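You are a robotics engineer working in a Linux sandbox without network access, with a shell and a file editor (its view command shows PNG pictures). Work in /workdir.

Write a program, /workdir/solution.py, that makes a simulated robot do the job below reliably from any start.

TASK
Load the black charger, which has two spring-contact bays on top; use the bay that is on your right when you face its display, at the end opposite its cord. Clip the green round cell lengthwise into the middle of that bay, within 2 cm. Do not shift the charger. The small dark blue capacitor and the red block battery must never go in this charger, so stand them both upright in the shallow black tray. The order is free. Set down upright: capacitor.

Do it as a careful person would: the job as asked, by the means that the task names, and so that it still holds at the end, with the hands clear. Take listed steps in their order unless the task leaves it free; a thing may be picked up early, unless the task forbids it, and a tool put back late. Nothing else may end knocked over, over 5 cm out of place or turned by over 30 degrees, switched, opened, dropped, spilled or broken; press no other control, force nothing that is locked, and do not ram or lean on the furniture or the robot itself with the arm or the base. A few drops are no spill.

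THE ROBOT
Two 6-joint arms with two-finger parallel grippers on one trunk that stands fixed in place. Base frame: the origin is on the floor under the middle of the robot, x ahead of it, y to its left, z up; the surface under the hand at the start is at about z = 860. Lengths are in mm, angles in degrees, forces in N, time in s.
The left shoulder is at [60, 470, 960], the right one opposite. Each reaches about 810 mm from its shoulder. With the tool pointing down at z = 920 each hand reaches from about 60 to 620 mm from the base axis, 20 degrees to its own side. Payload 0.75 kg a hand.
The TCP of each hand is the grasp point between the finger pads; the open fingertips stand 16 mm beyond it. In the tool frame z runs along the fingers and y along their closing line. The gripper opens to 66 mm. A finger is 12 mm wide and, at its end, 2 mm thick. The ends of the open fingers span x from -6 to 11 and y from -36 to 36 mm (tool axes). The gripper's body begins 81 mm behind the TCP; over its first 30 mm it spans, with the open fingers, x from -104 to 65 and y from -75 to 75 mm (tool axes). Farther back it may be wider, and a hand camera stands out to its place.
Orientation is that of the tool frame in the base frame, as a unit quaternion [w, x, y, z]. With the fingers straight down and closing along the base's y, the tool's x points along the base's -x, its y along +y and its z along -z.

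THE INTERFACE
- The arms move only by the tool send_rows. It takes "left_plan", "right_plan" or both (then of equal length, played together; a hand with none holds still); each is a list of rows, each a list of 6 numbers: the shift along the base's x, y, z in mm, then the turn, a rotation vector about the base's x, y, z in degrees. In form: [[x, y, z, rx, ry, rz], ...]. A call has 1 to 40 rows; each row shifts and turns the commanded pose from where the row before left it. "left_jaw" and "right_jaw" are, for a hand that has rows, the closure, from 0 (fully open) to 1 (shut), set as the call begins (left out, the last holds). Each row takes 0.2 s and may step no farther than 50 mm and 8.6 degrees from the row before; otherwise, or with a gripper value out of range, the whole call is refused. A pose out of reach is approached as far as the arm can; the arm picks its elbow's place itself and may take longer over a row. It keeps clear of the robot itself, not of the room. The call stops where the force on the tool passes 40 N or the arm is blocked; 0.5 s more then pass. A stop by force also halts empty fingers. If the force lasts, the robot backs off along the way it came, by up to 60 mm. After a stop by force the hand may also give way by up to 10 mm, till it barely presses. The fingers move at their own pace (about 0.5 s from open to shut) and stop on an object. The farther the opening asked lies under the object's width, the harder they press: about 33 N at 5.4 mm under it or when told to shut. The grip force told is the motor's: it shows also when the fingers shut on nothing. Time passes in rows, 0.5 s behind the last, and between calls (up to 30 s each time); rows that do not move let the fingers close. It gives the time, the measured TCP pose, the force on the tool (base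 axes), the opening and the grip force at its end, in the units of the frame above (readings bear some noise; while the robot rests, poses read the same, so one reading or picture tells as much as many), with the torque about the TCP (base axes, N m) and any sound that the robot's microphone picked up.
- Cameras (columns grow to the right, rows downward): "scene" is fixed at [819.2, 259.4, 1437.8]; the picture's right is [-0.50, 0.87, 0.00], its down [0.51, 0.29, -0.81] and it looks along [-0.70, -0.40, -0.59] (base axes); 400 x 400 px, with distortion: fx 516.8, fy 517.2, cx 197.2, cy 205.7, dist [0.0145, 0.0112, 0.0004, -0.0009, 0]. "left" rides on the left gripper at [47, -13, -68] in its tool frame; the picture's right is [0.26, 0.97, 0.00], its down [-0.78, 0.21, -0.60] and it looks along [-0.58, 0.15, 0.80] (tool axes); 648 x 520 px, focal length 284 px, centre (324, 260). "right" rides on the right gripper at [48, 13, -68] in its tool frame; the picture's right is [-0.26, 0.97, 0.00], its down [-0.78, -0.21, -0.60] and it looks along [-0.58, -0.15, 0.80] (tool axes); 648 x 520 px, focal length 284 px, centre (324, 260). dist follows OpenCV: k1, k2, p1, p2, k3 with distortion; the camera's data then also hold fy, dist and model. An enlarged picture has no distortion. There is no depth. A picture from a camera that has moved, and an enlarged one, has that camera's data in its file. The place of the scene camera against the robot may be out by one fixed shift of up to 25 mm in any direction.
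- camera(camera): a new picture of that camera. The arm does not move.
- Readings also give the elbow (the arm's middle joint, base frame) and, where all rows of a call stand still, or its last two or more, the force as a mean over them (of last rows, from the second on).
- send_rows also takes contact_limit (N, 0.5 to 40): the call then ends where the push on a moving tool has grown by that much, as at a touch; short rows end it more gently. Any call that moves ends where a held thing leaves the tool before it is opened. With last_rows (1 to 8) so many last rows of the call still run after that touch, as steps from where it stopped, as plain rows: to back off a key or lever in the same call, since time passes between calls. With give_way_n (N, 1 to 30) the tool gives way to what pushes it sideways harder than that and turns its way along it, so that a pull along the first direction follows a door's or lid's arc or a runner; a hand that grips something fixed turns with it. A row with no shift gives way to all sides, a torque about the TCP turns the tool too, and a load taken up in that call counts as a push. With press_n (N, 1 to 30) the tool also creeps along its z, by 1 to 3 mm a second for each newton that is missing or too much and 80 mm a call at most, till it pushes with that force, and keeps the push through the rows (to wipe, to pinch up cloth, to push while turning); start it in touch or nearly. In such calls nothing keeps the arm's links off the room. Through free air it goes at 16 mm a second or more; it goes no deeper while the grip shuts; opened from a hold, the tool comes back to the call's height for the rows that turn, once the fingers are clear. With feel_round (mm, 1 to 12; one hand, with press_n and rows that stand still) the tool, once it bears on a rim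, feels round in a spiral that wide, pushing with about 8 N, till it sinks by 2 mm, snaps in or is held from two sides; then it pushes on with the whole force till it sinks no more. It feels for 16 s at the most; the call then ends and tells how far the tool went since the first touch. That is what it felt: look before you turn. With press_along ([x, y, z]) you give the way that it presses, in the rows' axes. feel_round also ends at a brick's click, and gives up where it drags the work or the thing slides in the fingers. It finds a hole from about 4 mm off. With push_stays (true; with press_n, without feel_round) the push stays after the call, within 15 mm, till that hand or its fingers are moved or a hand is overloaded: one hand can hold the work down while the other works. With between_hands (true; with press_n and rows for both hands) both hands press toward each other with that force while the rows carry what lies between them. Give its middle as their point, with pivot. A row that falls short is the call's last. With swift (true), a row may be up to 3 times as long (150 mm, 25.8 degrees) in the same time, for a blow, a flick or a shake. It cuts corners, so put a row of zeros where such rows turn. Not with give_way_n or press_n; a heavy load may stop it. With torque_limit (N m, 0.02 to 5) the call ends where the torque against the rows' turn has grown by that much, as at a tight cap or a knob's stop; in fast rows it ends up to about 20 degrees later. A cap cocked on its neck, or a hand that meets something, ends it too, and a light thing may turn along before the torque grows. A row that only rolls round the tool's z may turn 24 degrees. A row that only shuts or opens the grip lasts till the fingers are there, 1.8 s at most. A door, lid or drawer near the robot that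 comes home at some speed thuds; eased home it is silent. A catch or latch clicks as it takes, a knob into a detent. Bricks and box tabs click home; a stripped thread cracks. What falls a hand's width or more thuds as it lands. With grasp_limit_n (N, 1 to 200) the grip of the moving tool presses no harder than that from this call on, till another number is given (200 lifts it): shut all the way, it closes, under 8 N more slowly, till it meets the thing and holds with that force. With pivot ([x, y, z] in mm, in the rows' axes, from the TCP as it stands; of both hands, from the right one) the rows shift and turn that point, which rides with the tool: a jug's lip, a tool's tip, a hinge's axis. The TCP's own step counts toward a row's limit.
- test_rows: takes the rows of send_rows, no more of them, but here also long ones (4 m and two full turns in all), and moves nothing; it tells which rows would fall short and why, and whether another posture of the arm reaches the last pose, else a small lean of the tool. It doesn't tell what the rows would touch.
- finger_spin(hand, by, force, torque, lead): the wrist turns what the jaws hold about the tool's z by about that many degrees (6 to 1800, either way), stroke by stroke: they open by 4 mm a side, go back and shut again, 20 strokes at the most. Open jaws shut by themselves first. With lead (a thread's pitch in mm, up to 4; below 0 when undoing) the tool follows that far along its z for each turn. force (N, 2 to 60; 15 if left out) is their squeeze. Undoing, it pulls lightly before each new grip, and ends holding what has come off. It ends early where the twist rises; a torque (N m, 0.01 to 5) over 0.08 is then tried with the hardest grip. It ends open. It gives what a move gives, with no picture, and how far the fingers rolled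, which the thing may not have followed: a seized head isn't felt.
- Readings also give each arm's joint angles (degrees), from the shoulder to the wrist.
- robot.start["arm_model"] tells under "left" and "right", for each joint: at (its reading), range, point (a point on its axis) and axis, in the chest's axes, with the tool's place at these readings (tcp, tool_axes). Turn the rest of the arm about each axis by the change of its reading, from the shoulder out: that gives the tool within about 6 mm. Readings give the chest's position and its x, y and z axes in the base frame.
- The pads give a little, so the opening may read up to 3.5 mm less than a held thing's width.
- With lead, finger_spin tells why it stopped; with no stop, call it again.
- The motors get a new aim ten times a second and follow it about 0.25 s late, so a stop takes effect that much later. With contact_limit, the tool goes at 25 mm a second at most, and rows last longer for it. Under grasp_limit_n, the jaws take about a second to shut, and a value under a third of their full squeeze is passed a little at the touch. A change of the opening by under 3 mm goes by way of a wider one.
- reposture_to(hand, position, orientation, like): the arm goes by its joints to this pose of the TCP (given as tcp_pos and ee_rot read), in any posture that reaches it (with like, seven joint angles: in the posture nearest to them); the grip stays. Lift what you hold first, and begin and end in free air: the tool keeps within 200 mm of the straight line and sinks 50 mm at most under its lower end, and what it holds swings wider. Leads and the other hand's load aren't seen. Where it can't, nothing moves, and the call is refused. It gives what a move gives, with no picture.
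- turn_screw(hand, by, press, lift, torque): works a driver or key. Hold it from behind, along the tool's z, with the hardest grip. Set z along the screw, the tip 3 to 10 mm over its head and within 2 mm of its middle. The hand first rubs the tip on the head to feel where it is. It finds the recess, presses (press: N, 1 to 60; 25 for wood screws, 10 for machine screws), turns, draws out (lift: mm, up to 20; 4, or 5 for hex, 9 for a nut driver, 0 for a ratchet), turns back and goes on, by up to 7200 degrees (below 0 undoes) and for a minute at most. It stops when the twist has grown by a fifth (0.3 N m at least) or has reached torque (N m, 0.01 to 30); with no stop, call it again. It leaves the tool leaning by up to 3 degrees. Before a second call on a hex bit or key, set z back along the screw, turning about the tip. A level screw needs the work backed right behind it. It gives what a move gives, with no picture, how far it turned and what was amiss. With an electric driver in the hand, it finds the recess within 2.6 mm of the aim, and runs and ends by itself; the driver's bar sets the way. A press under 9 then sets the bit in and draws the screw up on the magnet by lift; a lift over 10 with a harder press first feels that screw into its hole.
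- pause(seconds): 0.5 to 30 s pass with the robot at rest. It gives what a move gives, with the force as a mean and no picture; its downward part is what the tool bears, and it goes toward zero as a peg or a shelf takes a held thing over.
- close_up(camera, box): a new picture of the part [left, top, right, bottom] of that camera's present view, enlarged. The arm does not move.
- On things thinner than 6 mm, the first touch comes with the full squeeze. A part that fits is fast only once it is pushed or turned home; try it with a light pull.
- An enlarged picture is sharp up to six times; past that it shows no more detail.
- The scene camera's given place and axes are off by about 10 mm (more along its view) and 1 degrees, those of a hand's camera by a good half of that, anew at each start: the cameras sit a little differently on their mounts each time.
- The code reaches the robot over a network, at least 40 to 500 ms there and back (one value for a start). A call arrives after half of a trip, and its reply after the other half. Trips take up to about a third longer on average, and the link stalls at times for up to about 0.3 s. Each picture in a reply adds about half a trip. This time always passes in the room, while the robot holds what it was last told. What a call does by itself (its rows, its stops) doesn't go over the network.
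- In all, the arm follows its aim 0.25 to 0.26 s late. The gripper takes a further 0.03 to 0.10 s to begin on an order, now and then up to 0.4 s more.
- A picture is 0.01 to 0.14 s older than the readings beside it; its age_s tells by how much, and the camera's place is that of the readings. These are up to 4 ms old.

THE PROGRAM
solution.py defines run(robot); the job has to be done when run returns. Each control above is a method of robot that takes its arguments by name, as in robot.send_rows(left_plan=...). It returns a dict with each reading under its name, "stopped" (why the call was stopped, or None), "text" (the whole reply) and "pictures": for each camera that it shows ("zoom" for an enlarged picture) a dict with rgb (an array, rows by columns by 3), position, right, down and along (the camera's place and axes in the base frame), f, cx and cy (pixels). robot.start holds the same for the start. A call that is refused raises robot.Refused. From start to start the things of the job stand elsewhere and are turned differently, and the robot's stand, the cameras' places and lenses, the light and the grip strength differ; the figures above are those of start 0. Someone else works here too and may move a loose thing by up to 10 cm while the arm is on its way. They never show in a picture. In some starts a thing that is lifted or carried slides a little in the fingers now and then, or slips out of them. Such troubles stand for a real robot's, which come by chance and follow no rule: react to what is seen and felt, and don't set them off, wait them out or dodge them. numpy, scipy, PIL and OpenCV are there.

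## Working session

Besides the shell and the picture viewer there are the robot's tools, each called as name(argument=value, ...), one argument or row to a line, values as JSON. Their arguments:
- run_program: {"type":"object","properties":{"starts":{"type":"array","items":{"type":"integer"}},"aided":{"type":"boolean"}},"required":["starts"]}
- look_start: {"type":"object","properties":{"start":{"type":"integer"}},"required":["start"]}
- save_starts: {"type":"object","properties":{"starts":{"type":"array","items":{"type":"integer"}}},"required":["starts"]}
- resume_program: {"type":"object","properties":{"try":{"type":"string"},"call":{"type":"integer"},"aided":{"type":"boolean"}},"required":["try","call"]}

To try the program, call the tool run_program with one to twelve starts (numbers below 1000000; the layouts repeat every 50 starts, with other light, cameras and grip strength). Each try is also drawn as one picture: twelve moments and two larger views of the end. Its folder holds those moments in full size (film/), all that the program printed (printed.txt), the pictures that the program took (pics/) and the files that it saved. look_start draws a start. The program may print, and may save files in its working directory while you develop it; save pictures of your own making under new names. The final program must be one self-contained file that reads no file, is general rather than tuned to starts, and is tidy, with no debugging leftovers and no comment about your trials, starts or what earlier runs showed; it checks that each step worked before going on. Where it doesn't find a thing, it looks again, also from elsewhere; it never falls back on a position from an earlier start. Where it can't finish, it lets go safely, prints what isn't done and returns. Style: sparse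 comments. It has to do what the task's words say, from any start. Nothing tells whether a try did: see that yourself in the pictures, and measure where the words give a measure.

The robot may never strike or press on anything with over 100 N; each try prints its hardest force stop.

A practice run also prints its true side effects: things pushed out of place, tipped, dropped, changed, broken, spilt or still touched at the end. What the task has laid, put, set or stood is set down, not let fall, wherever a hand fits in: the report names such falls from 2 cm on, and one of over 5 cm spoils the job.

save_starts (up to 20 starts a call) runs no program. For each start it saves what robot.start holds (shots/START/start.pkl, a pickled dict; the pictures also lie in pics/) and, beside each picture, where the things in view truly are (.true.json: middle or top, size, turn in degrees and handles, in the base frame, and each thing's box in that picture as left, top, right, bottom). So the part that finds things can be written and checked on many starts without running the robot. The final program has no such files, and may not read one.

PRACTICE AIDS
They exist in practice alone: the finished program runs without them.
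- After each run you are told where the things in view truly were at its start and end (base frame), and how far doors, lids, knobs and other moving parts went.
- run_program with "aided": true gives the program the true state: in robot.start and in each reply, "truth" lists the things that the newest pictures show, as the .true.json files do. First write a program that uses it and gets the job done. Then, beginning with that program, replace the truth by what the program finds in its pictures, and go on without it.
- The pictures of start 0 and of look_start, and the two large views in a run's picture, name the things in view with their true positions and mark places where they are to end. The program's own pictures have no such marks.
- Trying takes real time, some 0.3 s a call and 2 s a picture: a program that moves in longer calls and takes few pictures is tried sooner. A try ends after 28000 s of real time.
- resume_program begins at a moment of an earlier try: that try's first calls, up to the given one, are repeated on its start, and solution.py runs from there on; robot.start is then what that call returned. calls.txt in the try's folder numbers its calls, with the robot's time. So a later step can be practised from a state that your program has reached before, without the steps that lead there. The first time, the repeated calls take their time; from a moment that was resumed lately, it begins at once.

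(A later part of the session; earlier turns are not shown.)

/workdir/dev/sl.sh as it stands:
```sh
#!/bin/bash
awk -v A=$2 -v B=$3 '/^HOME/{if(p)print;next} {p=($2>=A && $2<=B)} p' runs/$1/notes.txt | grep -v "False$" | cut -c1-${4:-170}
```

run_program(
  starts=[92312,92210,92106,92520],
  aided=true,
)

```text
start 92312: the program ran to its end; ended at 315 s after 264 calls; force stops 0; side effects: none; picture: runs/051_start92312/film.png
truly, at the start (base frame, mm): rechargeable cell middle [262.0, -145.0, 867.0], turned 0.0 degrees; right charger bay top [448.0, 0.0, 896.0], turned 0.0 degrees; capacitor middle [436.0, 112.0, 875.0], turned 14.0 degrees; antistatic tray top [380.0, -250.0, 863.0], turned 0.0 degrees; block battery middle [443.0, 302.0, 884.0], turned -24.0 degrees; antistatic tray middle [380.0, -250.0, 871.0], turned 0.0 degrees; left contact spring middle [413.0, -25.0, 903.0], slid to -0.0 (shut 0.0, open 3.0); cell charger middle [430.0, 0.0, 883.0], turned 0.0 degrees; cell charger cord middle [459.0, 154.0, 876.0]; cell charger plug middle [440.0, 250.0, 881.0], turned 0.0 degrees; supply lead plug middle [538.0, -50.0, 863.0], turned -90.0 degrees; antistatic brush middle [490.0, 170.0, 868.0], turned 0.0 degrees; cleaning cloth middle [318.0, 318.0, 861.0]; four-port controller board middle [576.0, -374.0, 882.0], turned -90.0 degrees; blue audio board middle [535.0, 232.0, 865.0], turned -98.0 degrees; fan push switch middle [630.0, -341.0, 903.0], slid to -0.0 (shut 0.0, open 3.0)
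truly, at the end (base frame, mm): rechargeable cell middle [450.0, 1.0, 903.0], turned 0.0 degrees; right charger bay top [448.0, 0.0, 896.0], turned 0.0 degrees; capacitor middle [426.0, -250.0, 879.0], turned 14.0 degrees; antistatic tray top [380.0, -250.0, 863.0], turned 0.0 degrees; block battery middle [349.0, -250.0, 888.0], turned -1.0 degrees; cleaning cloth middle [318.0, 318.0, 861.0]; antistatic tray middle [380.0, -250.0, 871.0], turned 0.0 degrees; cell charger plug middle [440.0, 251.0, 881.0], turned 0.0 degrees; lab beaker middle [525.0, 390.0, 907.0], turned -90.0 degrees; jug of flux cleaner middle [506.0, 500.0, 923.0], turned 0.0 degrees; four-port controller board middle [576.0, -374.0, 882.0], turned -90.0 degrees; cell charger cord middle [459.0, 155.0, 877.0]; antistatic brush middle [490.0, 171.0, 868.0], turned 0.0 degrees; blue audio board middle [535.0, 232.0, 865.0], turned -98.0 degrees; card loader board middle [590.0, -513.0, 882.0], turned -88.0 degrees; bath start button middle [620.0, 372.0, 892.0], slid to -0.0 (shut 0.0, open 2.0)
truly, parts that move: left contact spring slides from 0 (shut) to 3 (open) mm: -0 at the start, -0 to -0 on the way, -0 at the end; fan push switch slides from 0 (shut) to 3 (open) mm: -0 at the start, -0 to -0 on the way, -0 at the end; ultrasonic bath power switch turns from -12 (shut) to 12 (open) degrees: -12 at the start, -12 to -12 on the way, -12 at the end; right contact spring slides from 0 (shut) to 3 (open) mm: -0 at the start, -0 to 1.2 on the way, 1.1 at the end; disc hub turns from 0 (shut) to 360 (open) degrees: -0 at the start, -0 to -0 on the way, -0 at the end; bath start button slides from 0 (shut) to 2 (open) mm: -0 at the start, -0 to -0 on the way, -0 at the end; bath lid turns from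 0 (shut) to 105 (open) degrees: -0 at the start, -0 to -0 on the way, -0 at the end; reset lever turns from 0 (shut) to 22 (open) degrees: -0 at the start, -0 to -0 on the way, -0 at the end
Done: the battery in the tray
Done: the capacitor in the tray
Done: the cell in the charger

start 92210: the program ran to its end; ended at 308 s after 261 calls; force stops 0; side effects: none; picture: runs/051_start92210/film.png
truly, at the start (base frame, mm): rechargeable cell middle [419.0, -15.0, 867.0], turned 0.0 degrees; right charger bay top [448.0, 100.0, 896.0], turned 0.0 degrees; capacitor middle [405.0, 191.0, 875.0], turned 61.0 degrees; antistatic tray top [380.0, -150.0, 863.0], turned 0.0 degrees; block battery middle [420.0, 431.0, 884.0], turned -23.0 degrees; antistatic tray middle [380.0, -150.0, 871.0], turned 0.0 degrees; cell charger middle [430.0, 100.0, 883.0], turned 0.0 degrees; cell charger cord middle [451.0, 252.0, 878.0]; cell charger plug middle [440.0, 350.0, 881.0], turned 0.0 degrees; antistatic brush middle [490.0, 270.0, 868.0], turned 0.0 degrees; cleaning cloth middle [318.0, 418.0, 861.0]; supply lead plug middle [538.0, 50.0, 863.0], turned -90.0 degrees; blue audio board middle [535.0, 332.0, 865.0], turned -98.0 degrees; four-port controller board middle [576.0, -274.0, 882.0], turned -90.0 degrees; supply lead middle [616.0, 149.0, 863.0]; fan push switch middle [630.0, -241.0, 903.0], slid to -0.0 (shut 0.0, open 3.0)
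truly, at the end (base frame, mm): rechargeable cell middle [449.0, 101.0, 903.0], turned 0.0 degrees; right charger bay top [448.0, 100.0, 896.0], turned 0.0 degrees; capacitor middle [425.0, -149.0, 879.0], turned 58.0 degrees; antistatic tray top [380.0, -150.0, 863.0], turned 0.0 degrees; block battery middle [349.0, -150.0, 888.0], turned -1.0 degrees; cleaning cloth middle [318.0, 418.0, 861.0]; cell charger plug middle [440.0, 350.0, 881.0], turned 0.0 degrees; cell charger cord middle [451.0, 252.0, 878.0]; antistatic brush middle [490.0, 270.0, 868.0], turned 0.0 degrees; antistatic tray middle [380.0, -150.0, 871.0], turned 0.0 degrees; lab beaker middle [525.0, 490.0, 907.0], turned -90.0 degrees; blue audio board middle [535.0, 332.0, 865.0], turned -98.0 degrees; jug of flux cleaner middle [505.0, 600.0, 923.0], turned 0.0 degrees; four-port controller board middle [576.0, -274.0, 882.0], turned -90.0 degrees; cell charger middle [431.0, 100.0, 883.0], turned 0.0 degrees; left contact spring middle [413.0, 75.0, 903.0], slid to -0.0 (shut 0.0, open 3.0)
truly, parts that move: fan push switch slides from 0 (shut) to 3 (open) mm: -0 at the start, -0 to -0 on the way, -0 at the end; left contact spring slides from 0 (shut) to 3 (open) mm: -0 at the start, -0 to -0 on the way, -0 at the end; right contact spring slides from 0 (shut) to 3 (open) mm: -0 at the start, -0 to 1.2 on the way, 1.1 at the end; disc hub turns from 0 (shut) to 360 (open) degrees: -0 at the start, -0 to -0 on the way, -0 at the end; reset lever turns from 0 (shut) to 22 (open) degrees: -0 at the start, -0 to -0 on the way, -0 at the end; ultrasonic bath power switch turns from -12 (shut) to 12 (open) degrees: -12 at the start, -12 to -12 on the way, -12 at the end; bath start button slides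 from 0 (shut) to 2 (open) mm: -0 at the start, -0 to -0 on the way, -0 at the end; bath lid turns from 0 (shut) to 105 (open) degrees: -0 at the start, -0 to -0 on the way, -0 at the end
Done: the battery in the tray
Done: the capacitor in the tray
Done: the cell in the charger

start 92106: the program ran to its end; ended at 380 s after 338 calls; force stops 0; side effects: none; picture: runs/051_start92106/film.png
truly, at the start (base frame, mm): rechargeable cell middle [295.0, -157.0, 867.0], turned 0.0 degrees; right charger bay top [448.0, 0.0, 896.0], turned 0.0 degrees; capacitor middle [411.0, 113.0, 875.0], turned 53.0 degrees; antistatic tray top [380.0, -250.0, 863.0], turned 0.0 degrees; block battery middle [259.0, 218.0, 884.0], turned 20.0 degrees; cell charger middle [430.0, 0.0, 883.0], turned 0.0 degrees; antistatic tray middle [380.0, -250.0, 871.0], turned 0.0 degrees; cell charger cord middle [451.0, 152.0, 878.0]; cell charger plug middle [440.0, 250.0, 881.0], turned 0.0 degrees; antistatic brush middle [490.0, 170.0, 868.0], turned 0.0 degrees; cleaning cloth middle [318.0, 318.0, 861.0]; supply lead plug middle [538.0, -50.0, 863.0], turned -90.0 degrees; blue audio board middle [535.0, 232.0, 865.0], turned -98.0 degrees; supply lead middle [616.0, 49.0, 863.0]; four-port controller board middle [576.0, -374.0, 882.0], turned -90.0 degrees; fan push switch middle [630.0, -341.0, 903.0], slid to -0.0 (shut 0.0, open 3.0)
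truly, at the end (base frame, mm): rechargeable cell middle [447.0, 1.0, 903.0], turned 0.0 degrees; right charger bay top [448.0, 1.0, 896.0], turned 0.0 degrees; capacitor middle [414.0, -249.0, 879.0], turned 53.0 degrees; antistatic tray top [381.0, -250.0, 863.0], turned 0.0 degrees; block battery middle [349.0, -249.0, 888.0], turned 0.0 degrees; cleaning cloth middle [318.0, 318.0, 861.0]; antistatic tray middle [381.0, -250.0, 871.0], turned 0.0 degrees; cell charger plug middle [440.0, 250.0, 881.0], turned 0.0 degrees; cell charger cord middle [451.0, 152.0, 878.0]; four-port controller board middle [576.0, -374.0, 882.0], turned -90.0 degrees; antistatic brush middle [490.0, 170.0, 868.0], turned 0.0 degrees; blue audio board middle [535.0, 232.0, 865.0], turned -98.0 degrees; card loader board middle [590.0, -513.0, 882.0], turned -88.0 degrees; fan push switch middle [630.0, -341.0, 903.0], slid to -0.0 (shut 0.0, open 3.0); left contact spring middle [413.0, -25.0, 903.0], slid to -0.0 (shut 0.0, open 3.0); disc hub middle [620.0, -503.0, 919.0], turned to -0.0 degrees (shut 0.0, open 360.0)
truly, parts that move: fan push switch slides from 0 (shut) to 3 (open) mm: -0 at the start, -0 to -0 on the way, -0 at the end; ultrasonic bath power switch turns from -12 (shut) to 12 (open) degrees: -12 at the start, -12 to -12 on the way, -12 at the end; left contact spring slides from 0 (shut) to 3 (open) mm: -0 at the start, -0 to -0 on the way, -0 at the end; right contact spring slides from 0 (shut) to 3 (open) mm: -0 at the start, -0 to 1.2 on the way, 1.1 at the end; disc hub turns from 0 (shut) to 360 (open) degrees: -0 at the start, -0 to -0 on the way, -0 at the end; fan rotor turns from 0 (shut) to 360 (open) degrees: 0 at the start, 0 to 0 on the way, 0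 at the end; voltage dial turns from 0 (shut) to 240 (open) degrees: 0 at the start, 0 to 0 on the way, 0 at the end; bath start button slides from 0 (shut) to 2 (open) mm: -0 at the start, -0 to -0 on the way, -0 at the end
TROUBLE 202 the place for the capacitor keeps changing
Done: the battery in the tray
Done: the capacitor in the tray
Done: the cell in the charger

start 92520: the program ran to its end; ended at 114 s after 113 calls; force stops 0; side effects: block battery is still touched; picture: runs/051_start92520/film.png
truly, at the start (base frame, mm): rechargeable cell middle [307.0, -48.0, 867.0], turned 0.0 degrees; right charger bay top [448.0, 100.0, 896.0], turned 0.0 degrees; capacitor middle [330.0, 227.0, 875.0], turned -174.0 degrees; antistatic tray top [380.0, -150.0, 863.0], turned 0.0 degrees; block battery middle [398.0, 267.0, 884.0], turned 114.0 degrees; antistatic tray middle [380.0, -150.0, 871.0], turned 0.0 degrees; cell charger middle [430.0, 100.0, 883.0], turned 0.0 degrees; cell charger cord middle [451.0, 252.0, 878.0]; cell charger plug middle [440.0, 350.0, 881.0], turned 0.0 degrees; antistatic brush middle [490.0, 270.0, 868.0], turned 0.0 degrees; supply lead plug middle [538.0, 50.0, 863.0], turned -90.0 degrees; cleaning cloth middle [318.0, 418.0, 861.0]; blue audio board middle [535.0, 332.0, 865.0], turned -98.0 degrees; supply lead middle [616.0, 149.0, 863.0]; four-port controller board middle [576.0, -274.0, 882.0], turned -90.0 degrees; fan push switch middle [630.0, -241.0, 903.0], slid to -0.0 (shut 0.0, open 3.0)
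truly, at the end (base frame, mm): rechargeable cell middle [307.0, -48.0, 867.0], turned 0.0 degrees; right charger bay top [448.0, 100.0, 896.0], turned 0.0 degrees; capacitor middle [330.0, 227.0, 875.0], turned -174.0 degrees; antistatic tray top [379.0, -148.0, 863.0], turned 0.0 degrees; block battery middle [352.0, -144.0, 920.0], turned -180.0 degrees; antistatic tray middle [379.0, -148.0, 871.0], turned 0.0 degrees; cleaning cloth middle [318.0, 418.0, 861.0]; four-port controller board middle [576.0, -274.0, 882.0], turned -90.0 degrees; cell charger plug middle [440.0, 350.0, 881.0], turned 0.0 degrees; cell charger middle [430.0, 100.0, 883.0], turned 0.0 degrees; supply lead plug middle [538.0, 50.0, 863.0], turned -90.0 degrees; fan push switch middle [630.0, -241.0, 903.0], slid to -0.0 (shut 0.0, open 3.0); printed fan bracket middle [650.0, -251.0, 890.0], turned -94.0 degrees; cell charger cord middle [451.0, 252.0, 878.0]; antistatic brush middle [490.0, 270.0, 868.0], turned 0.0 degrees; silicone soldering mat middle [614.0, -347.0, 864.0], turned -89.0 degrees
truly, parts that move: fan push switch slides from 0 (shut) to 3 (open) mm: -0 at the start, -0 to -0 on the way, -0 at the end; ultrasonic bath power switch turns from -12 (shut) to 12 (open) degrees: -12 at the start, -12 to -12 on the way, -12 at the end; left contact spring slides from 0 (shut) to 3 (open) mm: -0 at the start, -0 to -0 on the way, -0 at the end; right contact spring slides from 0 (shut) to 3 (open) mm: -0 at the start, -0 to -0 on the way, -0 at the end; reset lever turns from 0 (shut) to 22 (open) degrees: -0 at the start, -0 to -0 on the way, -0 at the end; disc hub turns from 0 (shut) to 360 (open) degrees: -0 at the start, -0 to -0 on the way, -0 at the end
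TROUBLE 73 the left hand was stopped: stopped in row 30 (left hand): the held thing left the tool; the commanded pose is 
BUG ValueError('matmul: Input operand 1 has a mismatch in its core dimension 0, with gufunc signature (n?,k),(k,m?)->(n?,m?) (size 3 is different from 0)')
```

```bash
cd /workdir; cp dev/final_v4.py solution.py; tail -42 runs/051_start92520/notes.txt | grep -v "False$" | cut -c1-170
```

```text
grip 98 25.5 32.7 [ 325.3 -119.6  887.4] y90 p12 r0
hold 104 share 0.72 0.65 0.60 0.55 [ 1.8  0.7 -0.6] z [-42.9   0.2 -37.9] err [ 1.  -2.5  6. ] w 25.5
SNAPSHOT route_104 104
route 104 [ 325.7 -118.9  915.8] y90 p12 r0 > [ 350.2 -149.7  920.9] y90 p-48 r0 [-0. -0.  0.]
learn 107 right tray share 0.84 46 miss [-6.   5.  -3.6 -0.2  0.1  0.2] surprise 8.5 True [ 381.4 -147.8    0.3]
hold 112 share 0.69 0.61 0.25 0.17 [1.1 0.3 5.1] z [-45.    0.7 -35.5] err [ 1.9 -1.9 -1.1] w 25.0
Traceback (most recent call last):
  File "solution.py", line 1562, in attempt
    step(*arguments)
    ~~~~^^^^^^^^^^^^
  File "solution.py", line 1586, in advance
    self.deliver(*self.take(thing))
    ~~~~~~~~~~~~^^^^^^^^^^^^^^^^^^^
  File "solution.py", line 1463, in deliver
    thing, tip = arm.load, self.carry(arm, site)
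                           ~~~~~~~~~~^^^^^^^^^^^
  File "solution.py", line 1456, in carry
    room.spot_others(arm, arm.load, self.check_hold(arm))
    ~~~~~~~~~~~~~~~~^^^^^^^^^^^^^^^^^^^^^^^^^^^^^^^^^^^^^
  File "solution.py", line 1105, in spot_others
    self.spot(arm, other, view, anywhere=False)
    ~~~~~~~~~^^^^^^^^^^^^^^^^^^^^^^^^^^^^^^^^^^
  File "solution.py", line 1674, in g
    r = f(self, *a, **k); after(self, r, *a, **k); return r
  File "solution.py", line 1096, in spot
    pose = thing.match(close, blob, floors, slack, likely, may_lean)
  File "solution.py", line 720, in match
    fit = fit_edges(view, guess, self.edges, spread, [4, 2.5, 1.5, 1])
  File "solution.py", line 253, in fit_edges
    points, normals, found, visible = find_edges(view, pose, model(pose.inverse()(view.pose.p)), reach, least)
                                      ~~~~~~~~~~^^^^^^^^^^^^^^^^^^^^^^^^^^^^^^^^^^^^^^^^^^^^^^^^^^^^^^^^^^^^^^
  File "solution.py", line 222, in find_edges
    pixels = view.project(pose(points))
                          ~~~~^^^^^^^^
  File "solution.py", line 57, in __call__
    return np.asarray(points, float) @ self.R.T + self.p
           ~~~~~~~~~~~~~~~~~~~~~~~~~~^~~~~~~~~~
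ValueError: matmul: Input operand 1 has a mismatch in its core dimension 0, with gufunc signature (n?,k),(k,m?)->(n?,m?) (size 3 is different from 0)

PRINT BUG ValueError('matmul: Input operand 1 has a mismatch in its core dimension 0, with gufunc signature (n?,k),(k,m?)->(n?,m?) (size 3 is different from 0)')
END 113 112.5
```

```bash
cd /workdir; bash dev/sl.sh 051_start92106 158 203 150 | grep -E "route|learn|hold|PLAN|TROUBLE|~"; echo; bash dev/sl.sh 051_start92312 190 250 150 | grep -E "PLAN|PRESS|LAY|push|HOME|~"
```

```text
hold 162 share 0.95 [-0.4 -0.  -2.7] z [  0.5  -0.2 -57.3] err [12.7  4.4 -7.9] w 14.2
route 162 [314.3   1.4 907.8] y0 p0 r0 > [ 428.6 -245.3  907.6] y0 p0 r0 [-0. -0.  0.]
learn 170 right tray share 0.73 46 miss [41.6 -0.8 -1.6  0.1 -0.4  0. ] surprise 1.5 True [ 437.5 -246.3   -0.7]
hold 172 share 0.95 [-0.3 -0.  -2.8] z [  0.4  -0.1 -57.3] err [15.5  4.  -4.5] w 14.2
route 173 [ 427.1 -244.9  939.7] y0 p0 r0 > [ 469.1 -246.7  887.5] y0 p0 r0 [-0. -0.  0.]
learn 176 right tray share 1.00 41 miss [-40.8   0.7  -2.    0.   -0.3  -0.1] surprise 489.0 False [ 437.5 -246.3   -0.7]
learn 179 right tray share 1.00 49 miss [-40.4   0.7  -2.4  -0.1  -0.2  -0.1] surprise 2.2 True [ 395.3 -246.4   -0.9]
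hold 181 share 1.00 [-0.6 -0.  -2.4] z [ -0.2  -0.8 -57.3] err [13.9  2.6 -5. ] w 14.2
route 181 [ 469.3 -248.4  940.1] y0 p0 r0 > [ 426.7 -246.9  939.9] y0 p0 r0 [ 0.  0. -0.]
learn 185 right tray share 0.75 47 miss [43.  -0.9 -0.5  0.  -0.2  0. ] surprise 0.2 True [ 438.1 -247.4   -0.8]
hold 187 share 0.95 [-0.3  0.  -2.8] z [  0.3  -0.4 -57.3] err [14.4  2.  -3.7] w 14.2
route 188 [ 427.1 -247.   939.4] y0 p0 r0 > [ 469.7 -247.9  887.5] y0 p0 r0 [-0. -0.  0.]
    ~ 189 TRAY 381 -250 871 yaw 0.0 tilt 0
learn 191 right tray share 0.93 38 miss [-43.7   0.7  -1.    0.2  -0.2   0.2] surprise 570.8 False [ 438.1 -247.4   -0.8]
learn 194 right tray share 1.00 43 miss [-42.2   1.   -1.5  -0.   -0.1   0.1] surprise 545.0 False [ 438.1 -247.4   -0.8]
learn 199 right tray share 1.00 75 miss [-43.1   0.4  -0.8  -0.   -0.1   0.3] surprise 0.4 True [ 394.7 -247.1   -0.6]
hold 201 share 0.89 [-1.5 -0.1 -1.1] z [ -1.   -0.5 -57.3] err [14.3  1.7 -6.4] w 14.2
route 203 [ 427.6 -236.7 1021.4] y0 p0 r0 > [310.5   0.1 889.2] y0 p-1 r0 [ 0.  0. -0.]

LAY 214 model [17.4  2.2  7.6] true [17.  1. 28.] [898.0, 924.0]
    ~ 215 rechargeable cell 447 1 908 yaw 0.0 tilt 13
PRESS 221 right [447.6   1.1 910.3] y94 p-19 r-10 stretch 551
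push 231 [-0.  1. -4.] [446.6 -10.6 917.5] [ -9.  -11.1  -0.3] w 6.9 0.8 true [17.  1. 24.]
    ~ 232 rechargeable cell 447 1 903 yaw 0.0 tilt 0
push 232 [-0.   1.7 -7. ] [444.3 -12.2 910.2] [-5.8 -6.9  3.2] w 6.9 0.6 true [17.  1. 20.]
HOME True [447.5 -13.2 910.3] rise 8.7
    ~ 237 CHARGER 431 1 883 yaw 0.0 tilt 0
push 238 [ 0. -1. -4.] [446.5  14.2 909.8] [-12.9 -12.4   3.5] w 8.8 1.0 true [18.  0. 20.]
    ~ 239 CHARGER 431 0 883 yaw 0.0 tilt 0
HOME True [447.2  14.8 910.3] rise 0.0
```

```bash
cd /workdir; ls; wc -l src/*.py; md5sum solution.py dev/final_v4.py; cat src/10_geom.py src/20_view.py
```

```text
dev
pics
runs
shots
solution.py
src
start0
   96 src/10_geom.py
  170 src/20_view.py
  201 src/30_arm.py
  158 src/40_fixtures.py
  197 src/50_things.py
  301 src/60_room.py
  191 src/70_plan.py
  303 src/80_job.py
 1617 total
7fe3ac9da977b6ba741b5e21f98b0352  solution.py
7fe3ac9da977b6ba741b5e21f98b0352  dev/final_v4.py
"""Clips the green cell into the charger's right bay and stands the capacitor and the block battery in the tray."""
import functools
import itertools

import cv2
import numpy as np
from scipy.spatial.transform import Rotation

X, Y, Z = np.eye(3)
TABLE = 860.0
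HANDS = ("left", "right")


class Trouble(Exception):
    pass


# ---------------------------------------------------------------- geometry

def unit(v):
    v = np.asarray(v, float)
    return v / np.maximum(np.linalg.norm(v, axis=-1, keepdims=True), 1e-12)


def turn(degrees):
    """Rotation matrix of a rotation vector in degrees."""
    v = np.radians(np.asarray(degrees, float))
    x, y, z = unit(v)
    angle, k = np.linalg.norm(v), np.array([[0, -z, y], [z, 0, -x], [-y, x, 0]])
    return np.eye(3) + np.sin(angle) * k + (1 - np.cos(angle)) * k @ k


def turn_of(matrix):
    return Rotation.from_matrix(matrix).as_rotvec(degrees=True)


def angle_between(a, b):
    return np.degrees(np.arccos(np.clip(np.sum(unit(a) * unit(b), axis=-1), -1, 1)))


def turn_between(a, b):
    return turn(unit(np.cross(a, b)) * angle_between(a, b))


def heading(v):
    return np.degrees(np.arctan2(v[1], v[0]))


class Pose:
    def __init__(self, p=(0, 0, 0), R=np.eye(3)):
        self.p, self.R = np.array(p, float), np.array(R, float)

    def __matmul__(self, other):
        return Pose(self.R @ other.p + self.p, self.R @ other.R)

    def __call__(self, points):
        return np.asarray(points, float) @ self.R.T + self.p

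    def inverse(self):
        return Pose(-self.R.T @ self.p, self.R.T)

    def moved(self, shift=(0, 0, 0), degrees=(0, 0, 0)):
        return Pose(self.p + shift, turn(degrees) @ self.R)

    def step_to(self, other):
        return np.r_[other.p - self.p, turn_of(other.R @ self.R.T)]


class Box:
    def __init__(self, pose, low, high):
        self.pose, self.low, self.high = pose, np.array(low, float), np.array(high, float)
        self.top = pose(box_corners(low, high))[:, 2].max()

    def distance(self, points):
        local = (points - self.pose.p) @ self.pose.R
        outside = local - np.clip(local, self.low, self.high)
        return np.sqrt(np.einsum("...i,...i", outside, outside))


def level_grid(low, high, z, step):
    x, y = np.meshgrid(np.arange(low[0], high[0], step), np.arange(low[1], high[1], step))
    return np.dstack([x, y, np.full_like(x, z, dtype=float)])


def box_corners(low, high):
    return np.array(list(itertools.product(*zip(low, high))), float)


def ring(radius, z, count=24):
    a = np.linspace(0, 2 * np.pi, count, endpoint=False)
    return np.c_[radius * np.cos(a), radius * np.sin(a), np.full(count, z)]


def rounded_rectangle(half_x, half_y, radius, z):
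    arc = ring(radius, z, 16) @ turn(Z * 11.25).T
    return arc + np.sign(arc) * [half_x - radius, half_y - radius, 0]


# ---------------------------------------------------------------- pictures

TABLE_TINT = np.exp([0.16, 0.0, -0.30])
MIXES = {"grey": (-2.0, 0, 1.5), "green": (-2.0, 2.0, 0), "light": (0.33, 0.33, 0.33), "faint": (0.9, 0.9, 0.9),
         "dark": (-0.5, -0.5, 0.25)}


def table_colour(rgb):
    log = np.log(rgb[::3, ::3].astype(np.float32) + 6)
    a, b = log[..., 0] - log[..., 1], log[..., 1] - log[..., 2]
    tan = (a > 0.02) & (a < 0.35) & (b > 0.14) & (b < 0.55) & (log[..., 1] > 4.2)
    return np.exp(np.median(log[tan], axis=0)) if tan.mean() > 0.03 else None


def coloured(name, rgb):
    red, green, blue = np.moveaxis(np.log(rgb), -1, 0)
    a, b = red - green, green - blue
    return {"green": lambda: (a < -0.2) & (b > 0.08) & (b < 0.75),
            "red": lambda: (a > 0.45) & (b < 0.5),
            "blue": lambda: (b < -0.14) & (a > -0.22) & (a < 0.15) & (green < -0.35),
            "pale": lambda: (np.abs(a) < 0.16) & (np.abs(b - 0.04) < 0.14) & (green > -0.55),
            "grey": lambda: ((a + b < 0.24) | (green < -0.95)) & (a < 0.3) & (a > -0.15) & (b > -0.2),
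            "bench": lambda: (a > -0.02) & (a < 0.4) & (a + b > 0.24) & (green > -0.9)}[name]()


def camera_pose(picture):
    axes = np.transpose([picture[name] for name in ("right", "down", "along")])
    return Pose(picture["position"], Rotation.from_matrix(axes).as_matrix())


class View:
    """A picture, white-balanced on the bench top, with its camera's pose."""

    def __init__(self, picture, pose, table):
        self.pose, self.f = pose, picture["f"]
        self.centre = np.array([picture["cx"], picture["cy"]], float)
        rgb = picture["rgb"]
        if "dist" in picture:
            lens = np.array([[self.f, 0, self.centre[0]], [0, self.f, self.centre[1]], [0, 0, 1]])
            rgb = cv2.undistort(rgb, lens, np.array(picture["dist"], float))
        seen = table_colour(rgb)
        level = table[1] if seen is None else seen[1]
        gain = TABLE_TINT * table[1] / table / level
        self.rgb = (cv2.GaussianBlur(rgb.astype(np.float32), (0, 0), 0.8) + 6) * gain.astype(np.float32)
        self.size = np.array(rgb.shape[1::-1])
        self.hidden = np.zeros(rgb.shape[:2], np.uint8)

    def project(self, points):
        v = (np.asarray(points, float) - self.pose.p) @ self.pose.R
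        return v[..., :2] / np.maximum(v[..., 2:], 1.0) * self.f + self.centre

    def ray(self, pixels):
        v = (np.asarray(pixels, float) - self.centre) / self.f
        return np.concatenate([v, np.ones_like(v[..., :1])], axis=-1) @ self.pose.R.T

    def on_level(self, pixels, z):
        ray = self.ray(pixels)
        return self.pose.p + ray * (z - self.pose.p[2]) / np.minimum(ray[..., 2:], -1e-3)

    def scale(self, point):
        """Pixels per mm at a point."""
        return self.f / max((point - self.pose.p) @ self.pose.R[:, 2], 1.0)

    def channel(self, name):
        if name == "red":
            return np.minimum(2 * np.log(self.rgb[..., 0] / self.rgb[..., 1]), 1.3)
        return self.rgb @ np.float32(MIXES[name])

    def mask(self, name):
        return coloured(name, self.rgb)

    def detail(self):
        light = np.log(self.channel("light") + 0.1)
        return np.abs(cv2.GaussianBlur(light, (0, 0), 1.5) - cv2.GaussianBlur(light, (0, 0), 4))

    def sample(self, image, pixels, outside=np.nan):
        xy = np.float32(pixels - 0.5)
        return cv2.remap(np.float32(image), xy[..., 0], xy[..., 1], cv2.INTER_LINEAR, borderValue=outside)

    def sees(self, points):
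        pixels = self.project(np.atleast_2d(points))
        return self.sample(self.hidden, pixels[None], 1)[0] == 0

    def shows_whole(self, pixels):
        around = cv2.convexHull(pixels) + np.float32(ring(10, 0, 8)[:, :2])
        return not self.sample(self.hidden, around, 1).any()

    def silhouette(self, points, margin=0.0):
        hull = cv2.convexHull(np.int32(np.clip(self.project(points), -4000, 4000)))
        image = cv2.fillConvexPoly(np.zeros_like(self.hidden), hull, 1)
        if margin >= 0.5:
            cv2.polylines(image, [hull], True, 1, int(2 * margin))
        return image

    def hide(self, points, margin=0.0):
        self.hidden |= self.silhouette(points, margin)


def along(a, b, channel, inside, spacing=3.0, trim=1.0):
    """Sample points on a straight edge; the channel is high towards `inside`, or has any step if that is None."""
    a, b = np.array(a, float), np.array(b, float)
    length, way = np.linalg.norm(b - a), unit(b - a)
    count = max(1, round((length - 2 * trim) / spacing))
    return [(a + way * (trim + (length - 2 * trim) * (i + 0.5) / count), way, channel, inside) for i in range(count)]


def outline(points, eye, channel, spacing=3.0):
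    middle = points.mean(axis=0)
    view = (points - eye) @ turn_between(Z, unit(middle - eye))
    hull = points[cv2.convexHull(np.float32(1000 * view[:, :2] / view[:, 2:]), returnPoints=False)[:, 0]]
    samples = []
    for a, b in zip(hull, np.roll(hull, 1, axis=0)):
        samples += along(a, b, channel, middle, spacing / np.linalg.norm(np.cross(unit(b - a), unit(a - eye))), 0)
    return samples


def find_edges(view, pose, samples, reach, least):
    """For each sample, the nearest strong step across its edge: model points, normals, pixels found, number visible."""
    points, ways = (np.array([s[i] for s in samples]) for i in (0, 1))
    signed = np.array([s[3] is not None for s in samples])
    inside = np.array([s[0] if s[3] is None else s[3] for s in samples])
    channels = np.array([s[2] for s in samples])
    pixels = view.project(pose(points))
    normals = unit(view.project(pose(points + 0.1 * ways)) - pixels) @ [[0, -1], [1, 0]]
    normals[np.sum(normals * (view.project(pose(points + 0.02 * (inside - points))) - pixels), axis=1) > 0] *= -1
    offsets = np.arange(-reach - 2, reach + 2.01, 0.5)
    lines = pixels[:, None] + offsets[None, :, None] * normals[:, None]
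    profile = np.zeros(lines.shape[:2], np.float32)
    for name in set(channels):
        profile[channels == name] = view.sample(view.channel(name), lines[channels == name])
    profile[view.sample(view.hidden, lines, 1) > 0] = np.nan
    steps, offsets = profile[:, :-6] - profile[:, 6:], offsets[3:-3]
    visible = np.isfinite(steps[:, len(offsets) // 2])
    steps = np.nan_to_num(np.where(signed[:, None], steps, np.abs(steps)))
    score = np.sqrt(np.maximum(steps, 0)) * (1 - 0.4 * (offsets / offsets[-1]) ** 2)
    best = score.argmax(axis=1)
    peak = steps[np.arange(len(best)), best]
    weight = np.maximum(steps - 0.6 * peak[:, None], 0) * (np.abs(offsets - offsets[best, None]) <= 2.5)
    found = pixels + normals * (weight @ offsets / np.maximum(weight.sum(axis=1), 1e-9))[:, None]
    good = visible & (peak > least) & (best > 0) & (best < len(offsets) - 1)
    return points[good], normals[good], found[good], visible.sum()


class Fit:
    def __init__(self, pose, share=0.0, count=0, information=np.zeros((6, 6))):
        self.pose, self.share, self.count, self.information = pose, share, count, information


def fit_edges(view, pose, model, spread, reaches, least=0.1):
    """Moves a model onto the picture's edges; `spread` is the doubt in its pose (mm, degrees), `reaches` in mm."""
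    start, prior = pose, np.diag(1 / np.square(spread)) if np.ndim(spread) == 1 else np.linalg.inv(spread)
    for reach in reaches:
        reach = max(reach * view.scale(pose.p), 2.0)
        points, normals, found, visible = find_edges(view, pose, model(pose.inverse()(view.pose.p)), reach, least)
        if len(points) < 8:
            return Fit(start)
        for width in (max(reach / share, 1.0) for share in (1, 1.5, 2, 3, 4)):
            def miss(trial):
                return np.sum((view.project(trial(points)) - found) * normals, axis=1)
            error = miss(pose)
            slopes = np.array([miss(pose.moved(d[:3], d[3:])) - error for d in 0.01 * np.eye(6)]).T / 0.01
            weight = 1 / (1 + (error / width) ** 2) ** 2 / (3 + width)
            information = slopes.T @ (slopes * weight[:, None])
            step = -np.linalg.solve(information + prior, slopes.T @ (weight * error) + prior @ start.step_to(pose))
            pose = pose.moved(step[:3], step[3:])
    count = int(np.sum(np.abs(error) < max(1.5, 0.42 * view.scale(pose.p))))
    return Fit(pose, count / max(visible, 1), count, information)
```

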